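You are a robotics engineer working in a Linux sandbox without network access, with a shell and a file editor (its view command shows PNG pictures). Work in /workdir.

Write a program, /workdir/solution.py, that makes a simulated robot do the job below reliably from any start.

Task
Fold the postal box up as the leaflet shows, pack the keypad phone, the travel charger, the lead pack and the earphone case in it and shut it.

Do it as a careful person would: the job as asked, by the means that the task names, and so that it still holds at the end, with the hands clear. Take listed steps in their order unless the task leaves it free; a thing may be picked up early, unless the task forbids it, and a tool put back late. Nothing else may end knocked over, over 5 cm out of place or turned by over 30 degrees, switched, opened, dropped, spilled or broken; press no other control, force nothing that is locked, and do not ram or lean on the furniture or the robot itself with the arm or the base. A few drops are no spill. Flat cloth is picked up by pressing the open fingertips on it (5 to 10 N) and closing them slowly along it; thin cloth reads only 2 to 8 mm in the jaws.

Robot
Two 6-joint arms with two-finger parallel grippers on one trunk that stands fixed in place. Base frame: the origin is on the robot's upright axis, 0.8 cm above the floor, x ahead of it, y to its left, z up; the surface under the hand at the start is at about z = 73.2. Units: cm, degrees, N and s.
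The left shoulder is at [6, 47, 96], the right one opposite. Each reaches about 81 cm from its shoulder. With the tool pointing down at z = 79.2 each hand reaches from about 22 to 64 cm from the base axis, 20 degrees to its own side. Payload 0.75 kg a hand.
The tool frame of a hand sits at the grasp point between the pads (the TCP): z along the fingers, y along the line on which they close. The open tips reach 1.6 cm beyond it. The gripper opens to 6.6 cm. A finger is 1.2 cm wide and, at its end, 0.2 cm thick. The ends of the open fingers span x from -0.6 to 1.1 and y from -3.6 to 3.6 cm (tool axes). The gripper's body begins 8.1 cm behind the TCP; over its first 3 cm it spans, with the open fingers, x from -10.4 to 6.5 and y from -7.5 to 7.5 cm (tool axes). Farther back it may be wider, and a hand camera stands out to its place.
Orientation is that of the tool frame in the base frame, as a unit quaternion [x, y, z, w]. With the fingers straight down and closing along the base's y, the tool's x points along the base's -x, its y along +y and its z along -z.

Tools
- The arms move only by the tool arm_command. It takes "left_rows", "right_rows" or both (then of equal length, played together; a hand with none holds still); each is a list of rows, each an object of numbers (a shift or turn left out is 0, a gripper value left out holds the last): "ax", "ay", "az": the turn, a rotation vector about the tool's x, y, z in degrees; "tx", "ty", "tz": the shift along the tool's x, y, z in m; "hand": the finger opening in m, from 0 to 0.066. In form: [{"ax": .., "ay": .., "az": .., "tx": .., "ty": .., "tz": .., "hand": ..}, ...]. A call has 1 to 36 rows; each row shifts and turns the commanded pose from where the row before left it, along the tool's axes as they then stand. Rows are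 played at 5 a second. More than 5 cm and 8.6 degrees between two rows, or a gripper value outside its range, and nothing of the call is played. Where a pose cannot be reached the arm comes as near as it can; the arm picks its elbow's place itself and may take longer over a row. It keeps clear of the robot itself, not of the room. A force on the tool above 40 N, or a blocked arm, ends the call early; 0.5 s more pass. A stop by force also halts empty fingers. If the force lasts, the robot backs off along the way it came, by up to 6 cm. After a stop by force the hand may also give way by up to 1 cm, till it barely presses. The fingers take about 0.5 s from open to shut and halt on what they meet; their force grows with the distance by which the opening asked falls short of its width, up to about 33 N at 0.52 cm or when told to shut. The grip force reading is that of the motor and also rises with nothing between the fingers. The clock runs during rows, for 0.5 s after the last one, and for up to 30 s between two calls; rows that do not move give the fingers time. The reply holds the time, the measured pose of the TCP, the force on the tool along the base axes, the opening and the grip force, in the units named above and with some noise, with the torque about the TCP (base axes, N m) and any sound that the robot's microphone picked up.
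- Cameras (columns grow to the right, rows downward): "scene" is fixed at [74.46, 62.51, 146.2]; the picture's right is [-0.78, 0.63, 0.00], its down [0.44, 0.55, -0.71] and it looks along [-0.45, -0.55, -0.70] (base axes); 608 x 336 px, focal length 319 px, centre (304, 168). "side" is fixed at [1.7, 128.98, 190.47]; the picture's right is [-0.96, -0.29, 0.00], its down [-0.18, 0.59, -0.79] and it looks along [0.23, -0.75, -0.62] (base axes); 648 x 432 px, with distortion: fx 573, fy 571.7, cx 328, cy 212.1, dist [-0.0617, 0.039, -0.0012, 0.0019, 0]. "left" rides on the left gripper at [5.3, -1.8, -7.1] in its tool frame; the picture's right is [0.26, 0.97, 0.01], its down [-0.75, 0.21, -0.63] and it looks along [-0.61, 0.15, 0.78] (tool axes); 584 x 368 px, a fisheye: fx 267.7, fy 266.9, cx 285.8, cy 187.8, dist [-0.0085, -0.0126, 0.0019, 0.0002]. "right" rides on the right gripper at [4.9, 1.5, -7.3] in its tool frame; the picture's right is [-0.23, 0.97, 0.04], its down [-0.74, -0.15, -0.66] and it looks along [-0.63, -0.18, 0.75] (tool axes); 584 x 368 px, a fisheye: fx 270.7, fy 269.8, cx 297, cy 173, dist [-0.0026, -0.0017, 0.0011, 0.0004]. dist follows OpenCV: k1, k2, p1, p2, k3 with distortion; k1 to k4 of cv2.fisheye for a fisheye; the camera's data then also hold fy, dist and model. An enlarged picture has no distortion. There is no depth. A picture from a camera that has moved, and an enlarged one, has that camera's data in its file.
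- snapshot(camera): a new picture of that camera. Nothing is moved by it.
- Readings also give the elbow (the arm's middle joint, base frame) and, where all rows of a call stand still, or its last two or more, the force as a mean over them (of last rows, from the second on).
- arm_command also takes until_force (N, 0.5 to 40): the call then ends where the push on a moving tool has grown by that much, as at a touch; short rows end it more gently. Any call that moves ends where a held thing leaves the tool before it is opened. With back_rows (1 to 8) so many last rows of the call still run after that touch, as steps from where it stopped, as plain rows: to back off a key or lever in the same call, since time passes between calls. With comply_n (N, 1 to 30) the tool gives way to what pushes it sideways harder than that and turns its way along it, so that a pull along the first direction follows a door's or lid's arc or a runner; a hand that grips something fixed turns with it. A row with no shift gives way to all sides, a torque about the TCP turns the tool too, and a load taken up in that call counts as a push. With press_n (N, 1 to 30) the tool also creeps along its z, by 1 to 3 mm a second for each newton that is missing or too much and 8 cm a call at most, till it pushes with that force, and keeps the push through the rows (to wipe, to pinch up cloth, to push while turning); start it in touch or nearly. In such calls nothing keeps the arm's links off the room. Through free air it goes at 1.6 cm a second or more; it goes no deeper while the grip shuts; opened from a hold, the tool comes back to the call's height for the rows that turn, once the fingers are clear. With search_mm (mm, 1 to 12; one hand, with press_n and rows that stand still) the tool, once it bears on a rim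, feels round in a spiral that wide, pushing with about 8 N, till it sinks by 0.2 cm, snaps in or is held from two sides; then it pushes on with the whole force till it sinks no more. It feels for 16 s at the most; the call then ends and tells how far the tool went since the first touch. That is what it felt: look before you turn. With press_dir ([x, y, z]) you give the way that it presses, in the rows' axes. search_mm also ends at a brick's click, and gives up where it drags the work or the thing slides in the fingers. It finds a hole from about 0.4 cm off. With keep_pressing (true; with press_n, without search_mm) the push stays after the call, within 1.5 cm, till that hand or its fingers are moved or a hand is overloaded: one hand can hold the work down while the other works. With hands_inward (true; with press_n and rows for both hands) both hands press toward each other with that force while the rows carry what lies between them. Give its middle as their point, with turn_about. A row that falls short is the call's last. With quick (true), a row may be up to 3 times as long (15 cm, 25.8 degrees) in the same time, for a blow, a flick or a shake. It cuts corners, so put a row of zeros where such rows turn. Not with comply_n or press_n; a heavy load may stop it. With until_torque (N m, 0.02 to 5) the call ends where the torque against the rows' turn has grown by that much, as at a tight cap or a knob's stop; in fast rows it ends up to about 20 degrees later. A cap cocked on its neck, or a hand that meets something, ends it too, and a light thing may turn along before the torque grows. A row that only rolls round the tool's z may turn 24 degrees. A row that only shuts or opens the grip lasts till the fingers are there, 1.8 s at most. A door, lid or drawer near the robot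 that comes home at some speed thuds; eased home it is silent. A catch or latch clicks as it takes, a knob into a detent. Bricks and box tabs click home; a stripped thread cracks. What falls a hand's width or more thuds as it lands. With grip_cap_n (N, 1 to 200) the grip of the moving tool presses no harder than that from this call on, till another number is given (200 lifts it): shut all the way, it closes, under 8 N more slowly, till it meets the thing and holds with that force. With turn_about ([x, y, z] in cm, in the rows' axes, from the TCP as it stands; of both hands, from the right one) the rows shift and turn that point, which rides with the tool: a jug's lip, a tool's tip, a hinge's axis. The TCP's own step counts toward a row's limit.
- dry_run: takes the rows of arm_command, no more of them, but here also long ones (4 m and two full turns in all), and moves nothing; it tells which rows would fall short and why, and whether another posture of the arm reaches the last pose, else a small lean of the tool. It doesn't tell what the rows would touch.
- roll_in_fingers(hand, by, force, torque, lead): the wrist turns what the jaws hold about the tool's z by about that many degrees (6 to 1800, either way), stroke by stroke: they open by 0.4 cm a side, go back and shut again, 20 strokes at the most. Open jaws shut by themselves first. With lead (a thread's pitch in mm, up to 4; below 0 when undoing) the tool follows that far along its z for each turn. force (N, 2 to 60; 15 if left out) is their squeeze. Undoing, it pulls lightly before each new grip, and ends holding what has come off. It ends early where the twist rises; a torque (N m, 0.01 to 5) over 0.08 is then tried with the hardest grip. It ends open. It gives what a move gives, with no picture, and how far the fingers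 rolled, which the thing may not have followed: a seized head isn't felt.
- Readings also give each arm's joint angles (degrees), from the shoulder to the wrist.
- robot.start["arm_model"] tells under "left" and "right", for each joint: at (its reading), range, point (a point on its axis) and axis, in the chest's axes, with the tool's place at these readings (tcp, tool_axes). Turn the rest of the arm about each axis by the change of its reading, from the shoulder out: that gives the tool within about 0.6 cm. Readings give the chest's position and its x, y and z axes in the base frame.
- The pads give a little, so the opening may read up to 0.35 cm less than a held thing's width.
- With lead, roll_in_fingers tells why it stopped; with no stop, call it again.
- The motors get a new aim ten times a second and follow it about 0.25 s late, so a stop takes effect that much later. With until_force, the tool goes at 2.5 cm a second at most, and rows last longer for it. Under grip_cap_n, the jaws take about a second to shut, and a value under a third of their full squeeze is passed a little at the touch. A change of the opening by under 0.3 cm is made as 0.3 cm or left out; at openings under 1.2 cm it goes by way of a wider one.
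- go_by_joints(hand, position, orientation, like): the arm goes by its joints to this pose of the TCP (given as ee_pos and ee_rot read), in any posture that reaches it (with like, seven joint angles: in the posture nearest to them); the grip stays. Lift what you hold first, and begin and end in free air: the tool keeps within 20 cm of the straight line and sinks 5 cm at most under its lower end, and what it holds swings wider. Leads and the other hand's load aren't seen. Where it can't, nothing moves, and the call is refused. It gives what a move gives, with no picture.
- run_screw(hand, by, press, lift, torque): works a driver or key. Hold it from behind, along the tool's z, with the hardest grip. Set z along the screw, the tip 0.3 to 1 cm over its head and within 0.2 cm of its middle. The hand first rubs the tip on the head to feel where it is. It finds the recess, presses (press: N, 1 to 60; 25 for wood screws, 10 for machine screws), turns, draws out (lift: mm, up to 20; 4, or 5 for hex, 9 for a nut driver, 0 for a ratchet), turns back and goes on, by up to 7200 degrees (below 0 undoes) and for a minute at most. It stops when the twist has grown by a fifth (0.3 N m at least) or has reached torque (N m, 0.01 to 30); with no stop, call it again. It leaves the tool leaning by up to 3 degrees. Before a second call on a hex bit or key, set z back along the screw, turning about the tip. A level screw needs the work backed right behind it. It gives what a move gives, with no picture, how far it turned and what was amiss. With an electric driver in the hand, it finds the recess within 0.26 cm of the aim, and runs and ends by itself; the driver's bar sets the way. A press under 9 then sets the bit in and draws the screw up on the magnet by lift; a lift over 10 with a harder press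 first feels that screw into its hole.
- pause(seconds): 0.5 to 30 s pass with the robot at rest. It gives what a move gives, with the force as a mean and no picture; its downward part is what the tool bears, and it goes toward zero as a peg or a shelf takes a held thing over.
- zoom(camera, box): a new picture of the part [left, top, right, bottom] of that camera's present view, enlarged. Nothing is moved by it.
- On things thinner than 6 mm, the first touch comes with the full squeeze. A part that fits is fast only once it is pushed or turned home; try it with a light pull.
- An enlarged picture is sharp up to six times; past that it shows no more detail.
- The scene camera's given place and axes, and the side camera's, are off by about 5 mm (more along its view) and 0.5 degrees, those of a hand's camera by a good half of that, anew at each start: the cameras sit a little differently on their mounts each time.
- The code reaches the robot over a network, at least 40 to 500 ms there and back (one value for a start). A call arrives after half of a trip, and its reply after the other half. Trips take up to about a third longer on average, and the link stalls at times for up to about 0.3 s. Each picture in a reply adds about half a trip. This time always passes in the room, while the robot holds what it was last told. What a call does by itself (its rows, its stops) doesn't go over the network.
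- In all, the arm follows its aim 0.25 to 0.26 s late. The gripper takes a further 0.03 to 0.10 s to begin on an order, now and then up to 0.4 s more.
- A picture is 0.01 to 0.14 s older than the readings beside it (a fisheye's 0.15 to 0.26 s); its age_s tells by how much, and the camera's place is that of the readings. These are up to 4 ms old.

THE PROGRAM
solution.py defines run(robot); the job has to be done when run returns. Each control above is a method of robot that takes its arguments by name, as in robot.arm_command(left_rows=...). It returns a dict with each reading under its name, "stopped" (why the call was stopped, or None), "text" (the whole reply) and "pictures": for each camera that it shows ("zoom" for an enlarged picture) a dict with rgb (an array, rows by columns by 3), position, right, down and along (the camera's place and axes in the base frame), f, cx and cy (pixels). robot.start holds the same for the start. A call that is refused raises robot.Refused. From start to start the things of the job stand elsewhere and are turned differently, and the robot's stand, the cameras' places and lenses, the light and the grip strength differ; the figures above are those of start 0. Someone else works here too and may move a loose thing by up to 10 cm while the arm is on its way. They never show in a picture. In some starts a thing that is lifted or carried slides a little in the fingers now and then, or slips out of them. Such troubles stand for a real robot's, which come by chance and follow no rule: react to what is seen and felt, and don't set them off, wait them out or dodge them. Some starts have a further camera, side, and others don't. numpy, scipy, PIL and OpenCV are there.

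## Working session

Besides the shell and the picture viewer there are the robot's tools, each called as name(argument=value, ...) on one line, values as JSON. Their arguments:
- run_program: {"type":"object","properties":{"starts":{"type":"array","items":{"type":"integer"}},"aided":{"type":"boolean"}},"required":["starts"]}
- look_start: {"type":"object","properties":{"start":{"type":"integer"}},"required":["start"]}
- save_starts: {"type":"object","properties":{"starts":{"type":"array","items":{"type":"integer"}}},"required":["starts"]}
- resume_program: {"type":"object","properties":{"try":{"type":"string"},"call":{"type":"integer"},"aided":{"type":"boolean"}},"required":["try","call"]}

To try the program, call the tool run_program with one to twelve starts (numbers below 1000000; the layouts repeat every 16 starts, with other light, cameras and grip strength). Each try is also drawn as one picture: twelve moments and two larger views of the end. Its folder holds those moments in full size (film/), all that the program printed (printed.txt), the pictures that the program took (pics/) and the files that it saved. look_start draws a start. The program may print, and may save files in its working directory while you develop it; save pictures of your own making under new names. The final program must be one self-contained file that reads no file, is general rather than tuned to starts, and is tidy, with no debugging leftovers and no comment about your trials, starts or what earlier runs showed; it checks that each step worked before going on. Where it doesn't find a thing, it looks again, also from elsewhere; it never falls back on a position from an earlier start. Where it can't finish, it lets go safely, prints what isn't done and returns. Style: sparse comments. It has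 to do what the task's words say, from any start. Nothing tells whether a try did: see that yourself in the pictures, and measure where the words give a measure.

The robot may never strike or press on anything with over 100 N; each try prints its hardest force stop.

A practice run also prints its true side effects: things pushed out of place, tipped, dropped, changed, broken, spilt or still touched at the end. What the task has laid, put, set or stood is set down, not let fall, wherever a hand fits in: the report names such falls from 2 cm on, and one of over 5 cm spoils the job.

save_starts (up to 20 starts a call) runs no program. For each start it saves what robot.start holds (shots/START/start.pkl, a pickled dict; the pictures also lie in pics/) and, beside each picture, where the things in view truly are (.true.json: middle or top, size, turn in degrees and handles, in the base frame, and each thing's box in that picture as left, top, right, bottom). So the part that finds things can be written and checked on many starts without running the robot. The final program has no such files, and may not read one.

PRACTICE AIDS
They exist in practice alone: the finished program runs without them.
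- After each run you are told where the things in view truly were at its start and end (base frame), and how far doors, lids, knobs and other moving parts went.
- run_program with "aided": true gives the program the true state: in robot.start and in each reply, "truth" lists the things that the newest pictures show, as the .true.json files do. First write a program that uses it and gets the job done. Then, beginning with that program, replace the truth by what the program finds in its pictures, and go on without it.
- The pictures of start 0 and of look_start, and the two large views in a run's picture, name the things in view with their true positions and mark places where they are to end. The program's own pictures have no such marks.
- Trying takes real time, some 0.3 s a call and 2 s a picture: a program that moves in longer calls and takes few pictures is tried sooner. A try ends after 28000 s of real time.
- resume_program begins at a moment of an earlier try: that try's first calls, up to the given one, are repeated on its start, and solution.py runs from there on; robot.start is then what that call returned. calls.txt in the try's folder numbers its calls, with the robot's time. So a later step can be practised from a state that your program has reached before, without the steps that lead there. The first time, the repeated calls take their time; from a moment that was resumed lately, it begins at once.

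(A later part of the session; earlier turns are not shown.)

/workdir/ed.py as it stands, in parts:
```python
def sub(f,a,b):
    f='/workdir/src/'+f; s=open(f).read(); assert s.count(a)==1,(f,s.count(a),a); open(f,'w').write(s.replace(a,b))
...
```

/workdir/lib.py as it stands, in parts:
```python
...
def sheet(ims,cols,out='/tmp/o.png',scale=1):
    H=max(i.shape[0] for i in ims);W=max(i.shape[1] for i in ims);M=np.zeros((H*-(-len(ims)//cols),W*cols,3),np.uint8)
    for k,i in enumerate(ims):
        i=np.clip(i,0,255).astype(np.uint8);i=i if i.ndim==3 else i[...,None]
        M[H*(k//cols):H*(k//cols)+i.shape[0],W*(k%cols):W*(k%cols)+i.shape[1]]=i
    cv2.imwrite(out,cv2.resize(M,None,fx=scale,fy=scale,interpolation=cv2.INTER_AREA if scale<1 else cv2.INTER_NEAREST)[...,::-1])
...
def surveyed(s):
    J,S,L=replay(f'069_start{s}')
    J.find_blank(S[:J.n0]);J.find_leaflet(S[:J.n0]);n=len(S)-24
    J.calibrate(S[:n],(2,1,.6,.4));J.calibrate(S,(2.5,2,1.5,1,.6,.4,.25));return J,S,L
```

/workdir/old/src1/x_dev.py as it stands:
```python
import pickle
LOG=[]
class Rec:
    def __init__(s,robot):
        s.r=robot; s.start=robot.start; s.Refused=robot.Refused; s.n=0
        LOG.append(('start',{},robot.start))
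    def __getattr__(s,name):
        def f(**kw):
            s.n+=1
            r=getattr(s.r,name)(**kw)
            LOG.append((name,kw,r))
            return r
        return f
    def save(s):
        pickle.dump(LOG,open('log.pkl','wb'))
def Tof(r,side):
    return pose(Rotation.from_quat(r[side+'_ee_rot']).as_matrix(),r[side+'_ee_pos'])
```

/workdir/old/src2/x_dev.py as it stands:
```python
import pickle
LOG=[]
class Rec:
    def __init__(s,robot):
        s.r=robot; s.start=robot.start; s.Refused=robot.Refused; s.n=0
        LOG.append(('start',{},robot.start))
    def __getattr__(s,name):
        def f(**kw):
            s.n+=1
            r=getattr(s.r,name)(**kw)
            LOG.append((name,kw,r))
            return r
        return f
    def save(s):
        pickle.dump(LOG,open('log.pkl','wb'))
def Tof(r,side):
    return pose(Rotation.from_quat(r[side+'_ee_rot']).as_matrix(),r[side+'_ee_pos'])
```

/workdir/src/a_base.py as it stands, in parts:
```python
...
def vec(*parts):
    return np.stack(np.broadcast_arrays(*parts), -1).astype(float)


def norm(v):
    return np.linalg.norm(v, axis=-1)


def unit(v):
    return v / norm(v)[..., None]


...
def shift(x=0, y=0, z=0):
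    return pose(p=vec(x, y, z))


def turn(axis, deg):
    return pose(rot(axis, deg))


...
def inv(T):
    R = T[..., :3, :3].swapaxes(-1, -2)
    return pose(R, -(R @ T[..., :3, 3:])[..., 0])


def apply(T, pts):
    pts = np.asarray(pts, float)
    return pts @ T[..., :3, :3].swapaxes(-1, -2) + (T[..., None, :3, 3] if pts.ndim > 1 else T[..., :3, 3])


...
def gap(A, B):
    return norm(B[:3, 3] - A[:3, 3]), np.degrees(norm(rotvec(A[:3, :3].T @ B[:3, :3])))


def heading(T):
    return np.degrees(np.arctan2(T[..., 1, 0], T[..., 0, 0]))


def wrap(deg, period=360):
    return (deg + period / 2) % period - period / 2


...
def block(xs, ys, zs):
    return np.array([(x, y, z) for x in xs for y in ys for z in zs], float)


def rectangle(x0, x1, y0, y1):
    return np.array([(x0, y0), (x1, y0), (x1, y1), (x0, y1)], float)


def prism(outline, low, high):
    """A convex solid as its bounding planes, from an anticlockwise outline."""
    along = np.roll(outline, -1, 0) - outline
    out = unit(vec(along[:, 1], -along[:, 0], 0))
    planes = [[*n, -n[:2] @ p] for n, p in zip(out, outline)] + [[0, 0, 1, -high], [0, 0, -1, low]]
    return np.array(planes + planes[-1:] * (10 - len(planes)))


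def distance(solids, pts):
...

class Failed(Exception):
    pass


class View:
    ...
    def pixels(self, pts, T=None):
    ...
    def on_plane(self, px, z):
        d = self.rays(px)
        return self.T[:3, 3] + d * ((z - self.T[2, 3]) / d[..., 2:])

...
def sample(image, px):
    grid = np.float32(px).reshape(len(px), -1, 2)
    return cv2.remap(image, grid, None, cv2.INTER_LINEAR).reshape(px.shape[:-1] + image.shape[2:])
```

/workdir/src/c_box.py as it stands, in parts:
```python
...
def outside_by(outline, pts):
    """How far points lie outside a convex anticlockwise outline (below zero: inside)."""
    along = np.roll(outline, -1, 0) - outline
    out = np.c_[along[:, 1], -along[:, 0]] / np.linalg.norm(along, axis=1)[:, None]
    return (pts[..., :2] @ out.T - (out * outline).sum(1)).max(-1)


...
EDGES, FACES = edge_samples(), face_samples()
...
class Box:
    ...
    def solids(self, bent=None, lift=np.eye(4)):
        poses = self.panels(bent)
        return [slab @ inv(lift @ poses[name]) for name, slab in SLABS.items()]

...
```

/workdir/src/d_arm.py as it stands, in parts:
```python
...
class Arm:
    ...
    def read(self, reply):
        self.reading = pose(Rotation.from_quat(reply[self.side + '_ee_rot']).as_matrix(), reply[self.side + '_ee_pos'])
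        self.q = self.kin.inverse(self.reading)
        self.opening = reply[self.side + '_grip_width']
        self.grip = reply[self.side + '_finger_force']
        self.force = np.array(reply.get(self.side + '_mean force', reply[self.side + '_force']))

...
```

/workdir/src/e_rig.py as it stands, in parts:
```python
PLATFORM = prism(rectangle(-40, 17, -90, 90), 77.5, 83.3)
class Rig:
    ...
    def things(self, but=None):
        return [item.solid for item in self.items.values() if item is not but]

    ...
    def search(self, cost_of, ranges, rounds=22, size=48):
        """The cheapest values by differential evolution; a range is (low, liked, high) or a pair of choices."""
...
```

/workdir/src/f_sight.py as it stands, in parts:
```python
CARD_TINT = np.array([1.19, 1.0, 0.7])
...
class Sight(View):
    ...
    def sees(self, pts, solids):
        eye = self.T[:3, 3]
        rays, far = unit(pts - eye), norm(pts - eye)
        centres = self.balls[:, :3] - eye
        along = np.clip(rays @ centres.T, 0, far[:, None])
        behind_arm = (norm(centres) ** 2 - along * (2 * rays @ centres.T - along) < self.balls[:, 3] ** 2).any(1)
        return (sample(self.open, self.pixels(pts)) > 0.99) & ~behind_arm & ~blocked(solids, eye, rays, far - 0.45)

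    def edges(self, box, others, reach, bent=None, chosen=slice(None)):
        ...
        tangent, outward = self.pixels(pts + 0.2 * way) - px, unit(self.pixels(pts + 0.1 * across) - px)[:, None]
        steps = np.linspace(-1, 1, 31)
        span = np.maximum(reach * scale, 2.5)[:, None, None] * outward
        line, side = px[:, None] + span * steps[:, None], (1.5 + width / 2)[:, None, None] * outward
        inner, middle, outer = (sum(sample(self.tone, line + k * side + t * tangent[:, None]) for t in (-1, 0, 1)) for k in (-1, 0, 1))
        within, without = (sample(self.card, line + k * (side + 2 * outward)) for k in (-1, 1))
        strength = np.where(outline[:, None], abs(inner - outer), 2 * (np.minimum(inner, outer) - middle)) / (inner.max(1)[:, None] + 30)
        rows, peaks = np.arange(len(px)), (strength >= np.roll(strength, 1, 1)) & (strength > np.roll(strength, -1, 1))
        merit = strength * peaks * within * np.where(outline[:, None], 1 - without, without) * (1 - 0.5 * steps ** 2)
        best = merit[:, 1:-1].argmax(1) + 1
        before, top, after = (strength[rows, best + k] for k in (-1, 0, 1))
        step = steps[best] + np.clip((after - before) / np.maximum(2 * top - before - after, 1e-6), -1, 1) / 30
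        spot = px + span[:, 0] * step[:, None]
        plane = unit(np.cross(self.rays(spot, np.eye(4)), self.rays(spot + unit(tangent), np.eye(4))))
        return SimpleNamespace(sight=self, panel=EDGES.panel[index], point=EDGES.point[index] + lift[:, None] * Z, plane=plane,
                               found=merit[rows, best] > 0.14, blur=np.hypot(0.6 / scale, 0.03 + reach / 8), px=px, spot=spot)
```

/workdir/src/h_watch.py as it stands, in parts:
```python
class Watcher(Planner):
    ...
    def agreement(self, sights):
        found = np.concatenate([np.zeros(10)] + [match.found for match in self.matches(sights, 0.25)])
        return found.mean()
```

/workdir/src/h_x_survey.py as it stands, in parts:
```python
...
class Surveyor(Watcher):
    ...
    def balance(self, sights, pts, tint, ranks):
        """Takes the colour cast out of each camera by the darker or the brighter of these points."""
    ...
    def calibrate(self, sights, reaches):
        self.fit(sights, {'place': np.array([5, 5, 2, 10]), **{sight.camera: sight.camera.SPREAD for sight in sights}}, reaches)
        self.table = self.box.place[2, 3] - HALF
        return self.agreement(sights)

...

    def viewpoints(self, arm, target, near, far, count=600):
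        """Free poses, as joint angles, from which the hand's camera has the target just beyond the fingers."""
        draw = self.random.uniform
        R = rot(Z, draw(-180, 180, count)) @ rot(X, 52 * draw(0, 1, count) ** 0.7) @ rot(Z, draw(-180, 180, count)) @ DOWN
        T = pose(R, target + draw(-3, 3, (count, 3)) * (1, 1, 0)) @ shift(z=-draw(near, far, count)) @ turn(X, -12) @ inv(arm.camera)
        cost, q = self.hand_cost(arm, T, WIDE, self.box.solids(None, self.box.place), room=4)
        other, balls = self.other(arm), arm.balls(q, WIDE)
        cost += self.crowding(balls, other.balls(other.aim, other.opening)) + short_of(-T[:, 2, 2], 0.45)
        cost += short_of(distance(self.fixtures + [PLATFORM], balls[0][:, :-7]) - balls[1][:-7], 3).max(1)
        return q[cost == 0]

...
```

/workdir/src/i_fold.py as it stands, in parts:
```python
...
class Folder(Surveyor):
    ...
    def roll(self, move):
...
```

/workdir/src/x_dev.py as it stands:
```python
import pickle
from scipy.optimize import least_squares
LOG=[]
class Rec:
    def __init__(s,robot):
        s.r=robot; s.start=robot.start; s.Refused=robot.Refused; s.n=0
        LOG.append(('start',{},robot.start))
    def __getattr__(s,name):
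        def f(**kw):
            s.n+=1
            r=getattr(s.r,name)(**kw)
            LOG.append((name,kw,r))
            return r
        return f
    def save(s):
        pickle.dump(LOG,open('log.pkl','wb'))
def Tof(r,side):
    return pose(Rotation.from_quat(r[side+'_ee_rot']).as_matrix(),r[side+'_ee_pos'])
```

View /tmp/o.png

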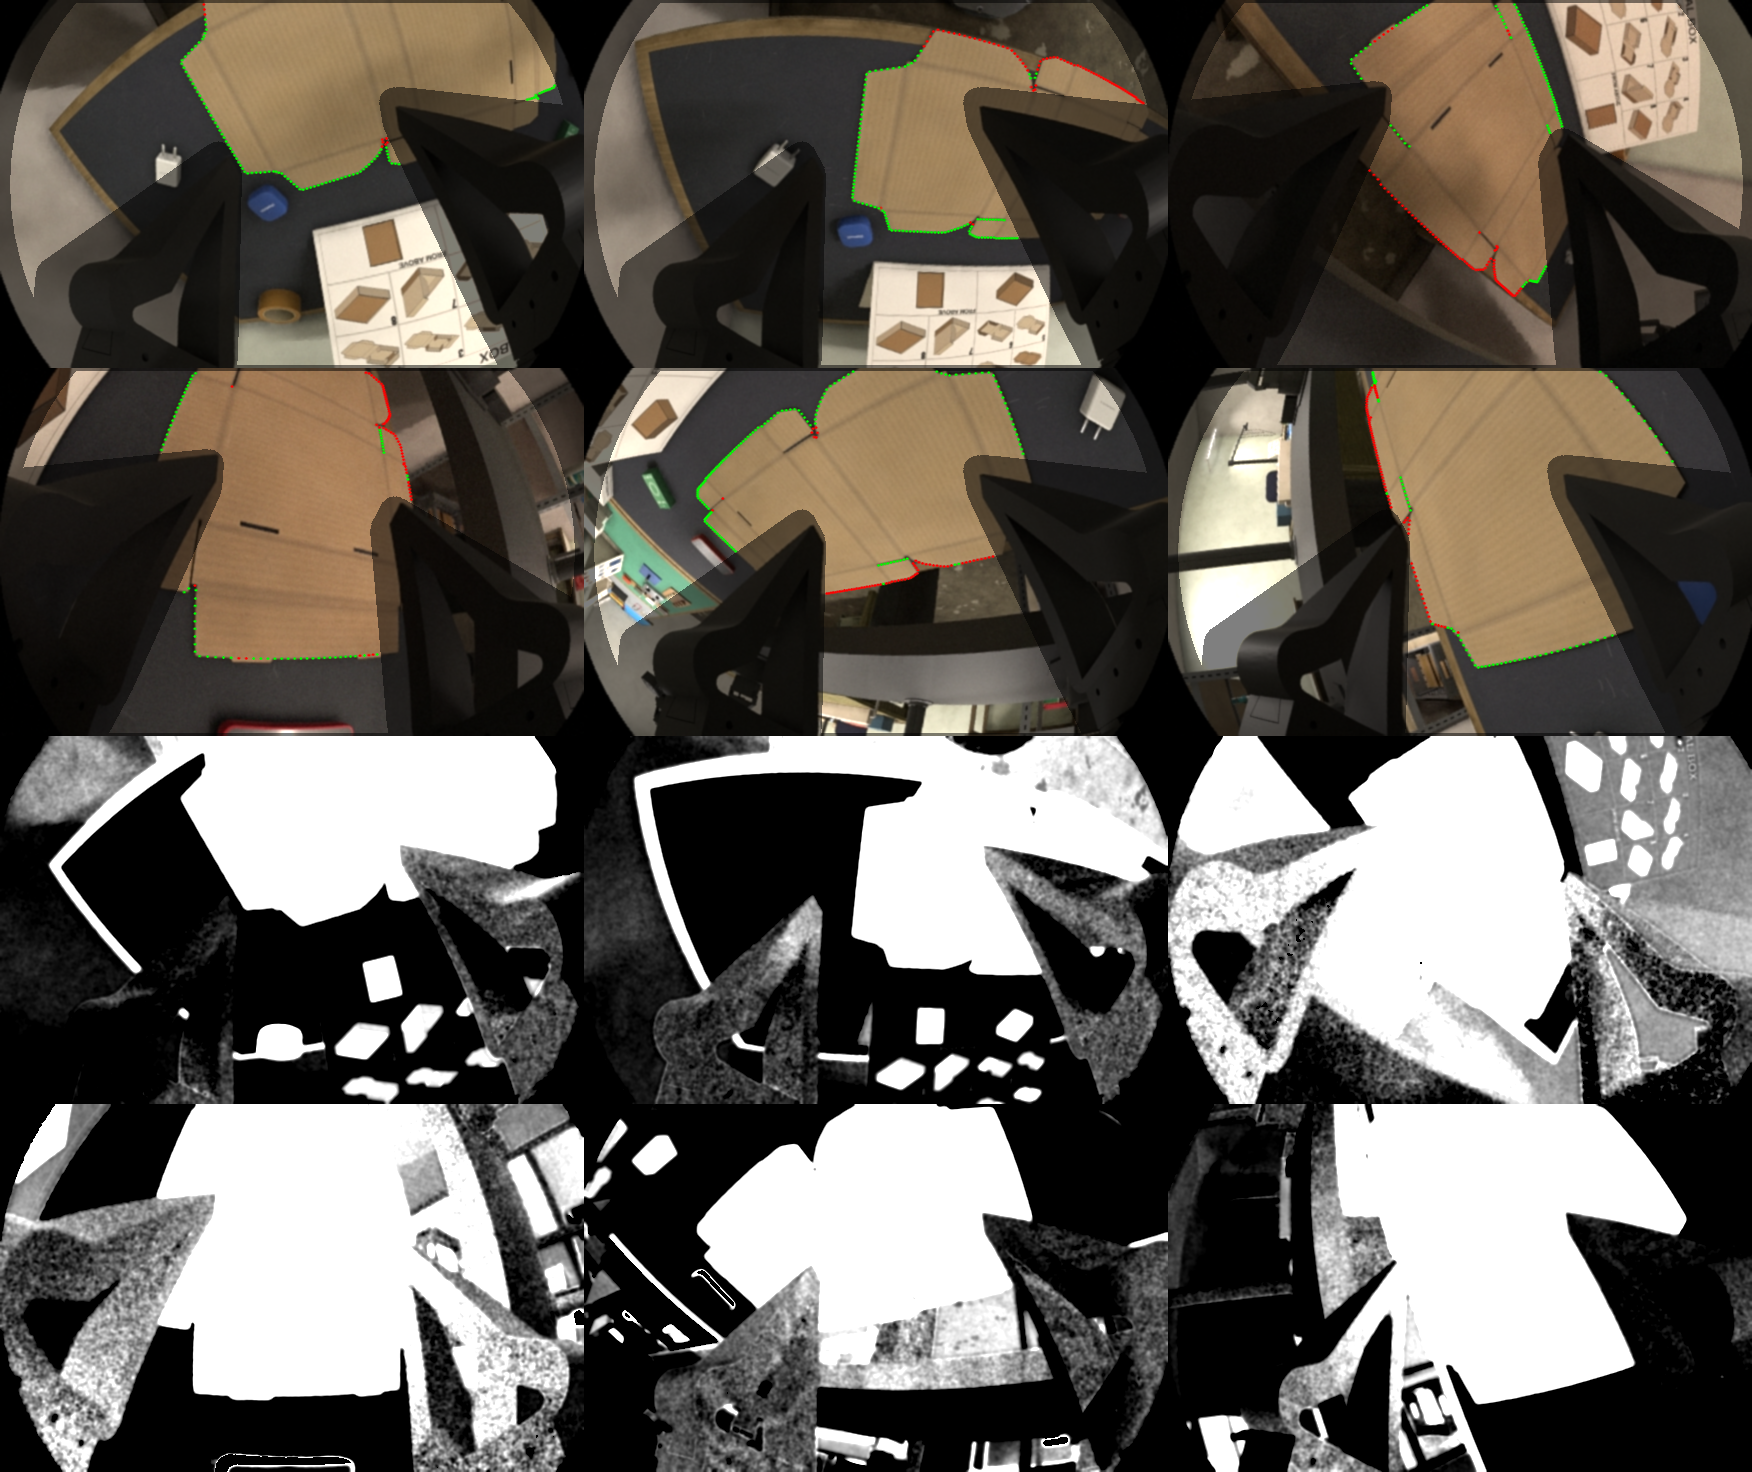

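```bash
cd /workdir; cat > /tmp/e.py <<'EOF'
from ed import *
sub('src/f_sight.py',"1 - without, without)","1 - 0.7 * without, without)")
EOF
cat ed.py; python -c "exec(open('/tmp/e.py').read())"
python - <<'EOF'
s=open('/workdir/lib.py').read().replace("J.calibrate(S,(2.5,2,1.5,1,.6,.4,.25));return","J.balance(S,apply(J.box.place,FACES.point),CARD_TINT,(40,85));J.calibrate(S,(2.5,2,1.5,1,.6,.4,.25));return")
open('/workdir/lib.py','w').write(s)
EOF
cat > /tmp/t.py <<'EOF'
exec(open('/workdir/lib.py').read())
ims=[]
for s in (6,12,1,4,8,10):
    J,S,L=surveyed(s);print(s,J.agreement(S))
    G=vec(*np.meshgrid(np.arange(10,100,.7),np.arange(-70,70,.7),indexing='ij'),J.table)
    t0=time.time();W=np.array([x.sees(G.reshape(-1,3),J.fixtures+[PLATFORM]).reshape(G.shape[:2]) for x in S]);print(time.time()-t0)
    C=np.array([sample(x.colour,x.pixels(G)) for x in S]);K=np.array([sample(x.card,x.pixels(G)) for x in S])
    C[~W]=np.nan
    ims+=[np.nan_to_num(np.nanmedian(C,0))[::-1,::-1]*1.4,((K*W).sum(0)/(W.sum(0)+.1))[::-1,::-1]*255]
sheet(ims,4,scale=2)
EOF
python /tmp/t.py 2>&1 | grep -v -i -e warn -e nanmed
```

```text
def sub(f,a,b):
    f='/workdir/src/'+f; s=open(f).read(); assert s.count(a)==1,(f,s.count(a),a); open(f,'w').write(s.replace(a,b))
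def between(f,a,b,new):
    f='/workdir/src/'+f; s=open(f).read(); i=s.index(a); j=s.index(b,i+1) if b else len(s); open(f,'w').write(s[:i]+new+s[j:])
6 0.9149352604637158
0.5369079113006592
12 0.7135630730319317
0.43610215187072754
1 0.9405061169767052
0.41924285888671875
4 0.8599628425452857
0.42894673347473145
8 0.7749920660107902
0.43589282035827637
10 0.8385542168674699
0.4329526424407959Traceback (most recent call last):
  File "<string>", line 1, in <module>
    exec(open('/tmp/e.py').read())
    ~~~~^^^^^^^^^^^^^^^^^^^^^^^^^^
  File "<string>", line 2, in <module>
  File "/workdir/ed.py", line 2, in sub
    f='/workdir/src/'+f; s=open(f).read(); assert s.count(a)==1,(f,s.count(a),a); open(f,'w').write(s.replace(a,b))
                           ~~~~^^^
FileNotFoundError: [Errno 2] No such file or directory: '/workdir/src/src/f_sight.py'
```

View /tmp/o.png

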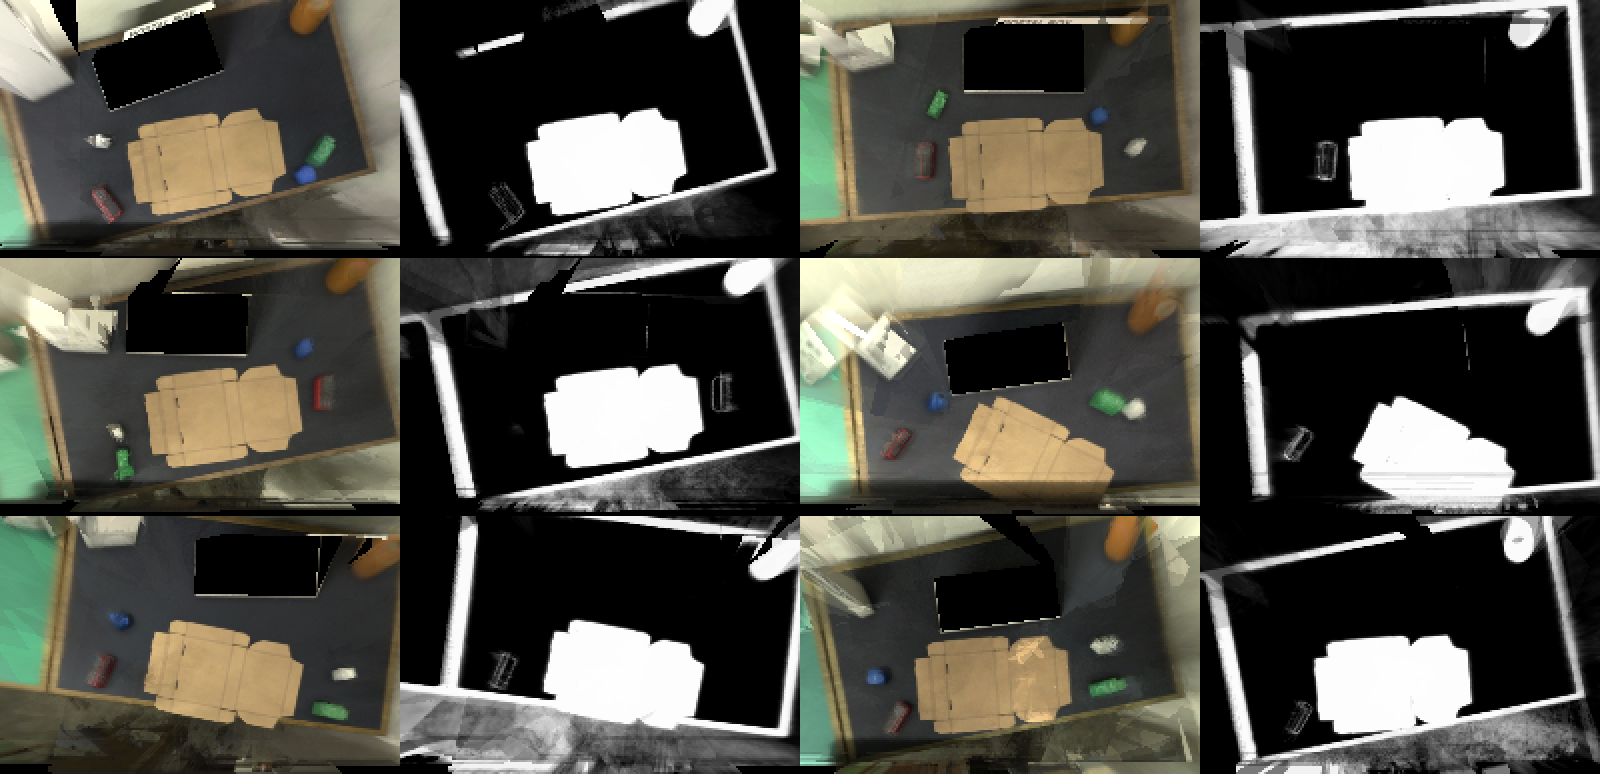

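```bash
cd /workdir; cat > src/c_item.py <<'EOF'


# Rough length, width and height, and the colour that marks each thing.
ITEMS = {
    'keypad phone': ((11.2, 4.85, 1.65), lambda r, g, b, pale: r > 1.55 * np.maximum(g, b) + 10),
    'lead pack': ((9.5, 4.5, 2.0), lambda r, g, b, pale: g > 0.7 * (r + b) + 8),
    'earphone case': ((5.65, 5.05, 2.05), lambda r, g, b, pale: (b > 1.6 * r + 15) & (b > 1.2 * g)),
    'travel charger': ((6.2, 3.65, 2.1), lambda r, g, b, pale: (pale > 0.5) & (g < 0.58 * (r + b))),
}


class Item:
    """A thing to be packed; its place is the middle of its underside, with x along it."""

    def __init__(self, name, place, size):
        self.name, self.place, self.size = name, place, np.array(size)

    def outline(self, margin=0.0):
        long, wide = self.size[:2] / 2 + margin
        return rectangle(-long, long, -wide, wide)

    @property
    def solid(self):
        return prism(self.outline(), -5, self.size[2]) @ inv(self.place)
EOF
cat > /tmp/e.py <<'EOF'
from ed import *
sub('f_sight.py',"1 - without, without)","1 - 0.7 * without, without)")
sub('a_base.py',"class Failed(Exception):",'''def clumps(pts, cell):
    """The hulls of the groups that points on a plane form."""
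    if not len(pts):
        return []
    cells = tuple(np.int32((pts - pts.min(0)) / cell).T)
    grid = np.zeros(np.max(cells, 1) + 1, np.uint8)
    grid[cells] = 1
    count, labels = cv2.connectedComponents(cv2.dilate(grid, np.ones((2, 2), np.uint8)))
    return [cv2.convexHull(np.float32(pts[labels[cells] == label]))[:, 0] for label in range(1, count)]


def enclosing(outline, z):
    """The smallest rectangle round an outline: its place, length and width."""
    middle, sides, angle = cv2.minAreaRect(outline)
    return shift(*middle, z) @ turn(Z, angle + 90 * (sides[1] > sides[0])), max(sides), min(sides)


class Failed(Exception):''')
open('src/f_sight.py','a').write('''
    def spot(self, name, level, top, solids):
        """Whole patches of a thing's colour and size, each with a weight."""
        size, marks = ITEMS[name]
        eye, found = self.T[:3, 3], []
        px = np.argwhere(marks(*cv2.split(self.colour), self.pale) & (self.open > 0))[:, ::-1]
        pts = self.on_plane(np.vstack([px, (0, 0)]), level)
        for hull in clumps(pts[outside_by(top, pts) < 1, :2], 0.5):
            raised = np.float32(hull + (eye[:2] - hull) * 0.85 * size[2] / (eye[2] - level))
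            area, foot = cv2.intersectConvexConvex(hull, raised) if len(hull) > 3 else (0, None)
            if area > 0.5 * size[0] * size[1]:
                place, length, width = enclosing(foot, level)
                misfit = max(abs(length / size[0] - 1), abs(width / size[1] - 1))
                around = vec(*(hull + 0.3 * unit(hull - hull.mean(0))).T, level)
                if misfit < 0.27 and area > 0.7 * length * width and self.sees(around, solids).all():
                    weight = self.f[0] * (eye[2] - level) ** 4 / norm(eye - place[:3, 3]) ** 5 / max(misfit, 0.15)
                    found.append((weight, Item(name, place, (length, width, size[2]))))
        return found
''')
sub('a_base.py',"(z - self.T[2, 3]) / d[..., 2:])","(z - self.T[2, 3]) / np.minimum(d[..., 2:], -1e-3))")
sub('h_x_survey.py',"    def viewpoints(",'''    def plan_view(self, sights, masks):
        """For each square centimetre of the table's plane, the share of the pictures in which a mask holds."""
        grid = block(np.arange(110), np.arange(-80, 80), [self.table])
        seen = np.array([sight.sees(grid, self.fixtures + [PLATFORM]) for sight in sights])
        marked = np.array([sample(mask, sight.pixels(grid)) for sight, mask in zip(sights, masks)])
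        return grid, np.float32((marked * seen).sum(0) / (seen.sum(0) + 0.1))

    def find_top(self, sights):
        """The table has a wooden rim round its mat."""
        grid, wood = self.plan_view(sights, [sight.card for sight in sights])
        wood = cv2.GaussianBlur((wood * (distance(self.box.solids(None, self.box.place), grid) > 1)).reshape(110, -1).T, (0, 0), 1.5)
        along = np.linspace(-0.48, 0.48, 40)
        ring = np.vstack([block((-0.5, 0.5), along, [0]), block(along[::2], (-0.5, 0.5), [0])])

        def line(p, ring, margin):
            return apply(shift(p.x, p.y) @ turn(Z, p.yaw), ring * vec(p.depth + margin, p.width + margin, 0)[..., None, :])[..., :2]

        def cost(p):
            return (sample(wood, line(p, ring, -11) - grid[0, :2]) - sample(wood, line(p, ring, -2) - grid[0, :2])).sum(1)

        ranges = dict(x=(40, 58, 75), y=(-20, 0, 20), yaw=(-25, 0, 25), depth=(62, 70, 78), width=(108, 120, 132))
        best = min((self.search(cost, ranges, 50) for _ in range(4)), key=lambda p: p.score)
        self.top = line(best, vec(*rectangle(-0.5, 0.5, -0.5, 0.5).T, 0), 0)

    def find_item(self, name, sights, level=None):
        """The thing where most of these pictures agree that it lies."""
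        others = self.things(self.items.get(name))
        hiding = self.fixtures + [PLATFORM] + self.box.solids(None, self.box.place) * (level is None)
        found = [(weight, item) for sight in sights for weight, item in sight.spot(name, level or self.table, self.top, hiding)
                 if distance(others, item.place[:3, 3]) > 0]

        def support(entry):
            return entry[0] + sum(weight for weight, item in found if gap(item.place, entry[1].place)[0] < 1.5)

        return max(found, key=support)[1] if found else None

    def find_clutter(self, sights):
        grid, taken = self.plan_view(sights, [sight.card + sight.pale for sight in sights])
        known = self.fixtures + self.things() + self.box.solids(None, self.box.place)
        for hull in clumps(grid[(taken > 0.85) & (distance(known, grid) > 4) & (outside_by(self.top, grid) < -4), :2], 1):
            place, length, width = enclosing(hull, self.table)
            if width > 3:
                self.fixtures.append(prism(rectangle(-length, length, -width, width) / 2, -1, 12) @ inv(place))

    def viewpoints(''')
EOF
python -c "exec(open('/tmp/e.py').read())"
cat > /tmp/t.py <<'EOF'
exec(open('/workdir/lib.py').read())
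ims=[]
for s in (6,12,1,4,8,10):
    J,S,L=surveyed(s);t0=time.time();J.find_top(S);TT={t['name']:t for x in S for t in x.truth}
    off=J.box.place[:3,3]-TT['postal box']['centre']
    print(s,'%.2f'%J.agreement(S),norm(J.top-np.roll(J.top,1,0)))
    for n in ITEMS:
        it=J.find_item(n,S);t=TT[n]
        if not it: print('  ',n,None);continue
        c=[(w,i) for x in S for w,i in x.spot(n,J.table,J.top,J.fixtures+[PLATFORM])]
        J.items[n]=it;print('  ',n,(it.place[:3,3]-off-t['centre'])[:2],wrap(heading(it.place)-90-t['yaw'],180).round(1),it.size[1::-1]-t['size'][:2],'n',len(c),'false',sum(gap(i.place,it.place)[0]>2 for w,i in c))
    J.find_clutter(S);print(time.time()-t0)
    G=vec(*np.meshgrid(np.arange(10,100,.5),np.arange(-70,70,.5),indexing='ij'),J.table)
    im=sample(S[0].colour,S[0].pixels(G))*1.4;im[abs(outside_by(J.top,G))<.4]=(0,255,255);im[abs(distance(J.fixtures,G+Z))<.3]=(255,0,0);im[abs(distance(J.things(),G)-.3)<.3]=(255,255,0)
    ims+=[im[::-1,::-1]]
sheet(ims,3,scale=2)
EOF
python /tmp/t.py
```

```text
6 0.94 [119.09  69.46 119.09  69.46]
   keypad phone [0.45 0.11] -0.7 [ 0.27 -1.01] n 1 false 0
   lead pack [ 0.07 -0.24] 0.5 [-0.89 -1.68] n 3 false 0
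   earphone case [ 0.08 -0.03] 0.4 [-0.13 -0.44] n 13 false 0
   travel charger [0.08 0.78] 0.3 [ 0.05 -1.96] n 6 false 0
1.5841801166534424
12 0.87 [118.88  69.96 118.88  69.96]
   keypad phone None
   lead pack [ 0.27 -0.34] -0.3 [-0.19 -0.25] n 8 false 0
   earphone case [-0.05 -0.07] -2.1 [-1.1  -0.98] n 6 false 0
   travel charger [ 0.26 -1.17] -10.0 [-0.46 -1.94] n 3 false 0
1.4026703834533691
1 0.96 [118.72  69.79 118.72  69.79]
   keypad phone None
   lead pack [-0.22 -0.28] -0.4 [-0.16  0.01] n 2 false 0
   earphone case [-0.21 -0.  ] -2.8 [-0.88 -0.71] n 1 false 0
   travel charger [ 0.16 -0.03] -0.2 [-0.03 -1.09] n 3 false 0
1.3435051441192627
4 0.88 [118.64  69.24 118.64  69.24]
   keypad phone [ 0.02 -0.06] 0.1 [ 0.17 -0.24] n 1 false 0
   lead pack [ 0.01 -0.32] 2.2 [-0.2  -0.17] n 11 false 0
   earphone case [ 0.02 -0.35] -2.9 [-0.79 -0.5 ] n 4 false 0
   travel charger [ 0.29 -0.01] -0.9 [-0.06 -1.07] n 6 false 0
1.428189754486084
8 0.90 [118.7   69.92 118.7   69.92]
   keypad phone [-0.29 -0.04] -0.2 [ 0.17 -0.69] n 1 false 0
   lead pack [ 0.04 -0.26] 0.5 [-0.07  0.04] n 5 false 0
   earphone case [-0.21 -0.28] -1.5 [-0.37 -0.13] n 5 false 0
   travel charger [ 0.17 -1.05] -0.1 [ 0.05 -1.11] n 10 false 0
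1.3922069072723389
10 0.88 [119.39  69.89 119.39  69.89]
   keypad phone [-0.09 -0.12] -0.1 [0.1  0.16] n 1 false 0
   lead pack [ 0.35 -0.08] 0.1 [0.08 0.19] n 10 false 0
   earphone case [-0.02  0.46] -88.9 [-0.85 -1.07] n 2 false 0
   travel charger [0.37 0.13] 1.1 [-0.06 -0.41] n 12 false 0
1.523291826248169
```

View /tmp/o.png

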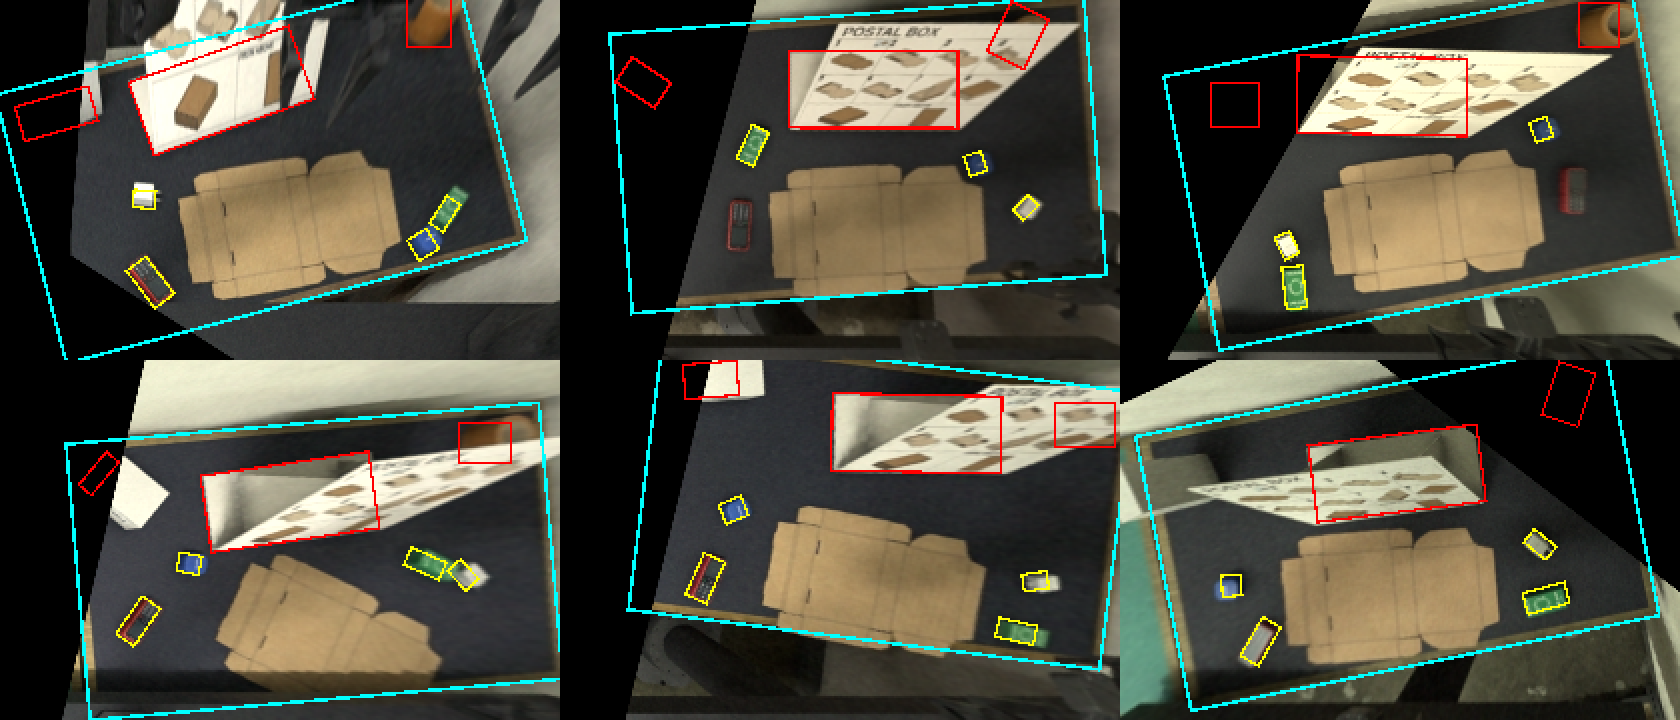

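```bash
cd /workdir; python - <<'EOF'
from ed import *
sub('c_item.py',"r > 1.55 * np.maximum(g, b) + 10","r > 1.12 * g + np.maximum(g - b, 0) + 6")
sub('c_item.py',"(b > 1.6 * r + 15) & (b > 1.2 * g)","(b > 1.65 * r + 6) & (b > 1.3 * g)")
sub('c_item.py',"g > 0.7 * (r + b) + 8","g > 1.1 * np.maximum(r, b) + 5")
sub('h_x_survey.py',"taken > 0.85","taken > 0.7")
EOF
cat > /tmp/t2.py <<'EOF'
exec(open('/workdir/lib.py').read())
ims=[]
for s in (6,12,1,4,8,10):
    J,S,L=surveyed(s);TT={t['name']:t for x in S for t in x.truth}
    for n in ITEMS:
        c=np.array(TT[n]['centre']);V=[x for x in S if x.sees(c+block((-4,4),(-4,4),[0]),J.fixtures).all()]
        V.sort(key=lambda x:-x.f[0]/norm(x.T[:3,3]-c))
        for x in (V[0],V[len(V)//2]):
            u=x.pixels(c);r=9*x.f[0]/norm(x.T[:3,3]-c);g=u+vec(*np.meshgrid(*[np.linspace(-r,r,110)]*2))
            ims+=[sample(x.colour,g)*1.5,sample(np.float32(ITEMS[n][1](*cv2.split(x.colour),x.pale)),g)*255]
sheet(ims,16,scale=1)
EOF
python /tmp/t.py; python /tmp/t2.py
```

```text
6 0.94 [119.09  69.46 119.09  69.46]
   keypad phone [ 0.   -0.24] -0.3 [0.67 0.49] n 5 false 0
   lead pack [ 0.15 -0.26] 0.0 [0.04 0.05] n 9 false 0
   earphone case [ 0.09 -0.07] 0.4 [ 0.06 -0.3 ] n 16 false 0
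   travel charger [0.08 0.78] 0.3 [ 0.05 -1.96] n 6 false 0
1.5489447116851807
12 0.87 [118.88  69.96 118.88  69.96]
   keypad phone [ 0.03 -0.28] -1.3 [0.56 0.69] n 5 false 0
   lead pack [ 0.11 -0.49] -0.0 [0.57 0.71] n 7 false 0
   earphone case [-0.07 -0.12] -1.9 [-0.51 -0.58] n 11 false 0
   travel charger [ 0.26 -1.17] -10.0 [-0.46 -1.94] n 3 false 0
1.4266889095306396
1 0.96 [118.72  69.79 118.72  69.79]
   keypad phone [-0.2   0.66] 1.2 [-0.57  0.55] n 5 false 0
   lead pack [-0.15 -0.22] -0.1 [0.48 0.55] n 2 false 0
   earphone case [-0.21 -0.04] -3.1 [-0.45 -0.49] n 5 false 0
   travel charger [ 0.16 -0.03] -0.2 [-0.03 -1.09] n 3 false 0
1.4417989253997803
4 0.88 [118.64  69.24 118.64  69.24]
   keypad phone [ 0.15 -0.14] 0.0 [0.43 0.33] n 6 false 0
   lead pack [ 0.02 -0.58] -0.7 [0.94 0.55] n 6 false 0
   earphone case [ 0.05 -0.34] -2.9 [-0.42 -0.37] n 6 false 0
   travel charger [ 0.29 -0.01] -0.9 [-0.06 -1.07] n 6 false 0
1.474647045135498
8 0.90 [118.7   69.92 118.7   69.92]
   keypad phone [ 0.07 -0.19] 0.2 [0.45 0.43] n 5 false 0
   lead pack [ 0.   -0.23] 0.6 [0.31 0.44] n 12 false 0
   earphone case [-0.13 -0.28] 2.6 [-0.26  0.1 ] n 9 false 0
   travel charger [ 0.17 -1.05] -0.1 [ 0.05 -1.11] n 10 false 0
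1.428558349609375
10 0.88 [119.39  69.89 119.39  69.89]
   keypad phone [-0.09 -0.14] 0.1 [0.37 0.4 ] n 3 false 0
   lead pack [ 0.32 -0.1 ] 0.5 [0.47 0.41] n 9 false 0
   earphone case [-0.02  0.06] -1.6 [-0.15 -0.33] n 5 false 0
   travel charger [0.37 0.13] 1.1 [-0.06 -0.41] n 12 false 0
1.433678150177002
```

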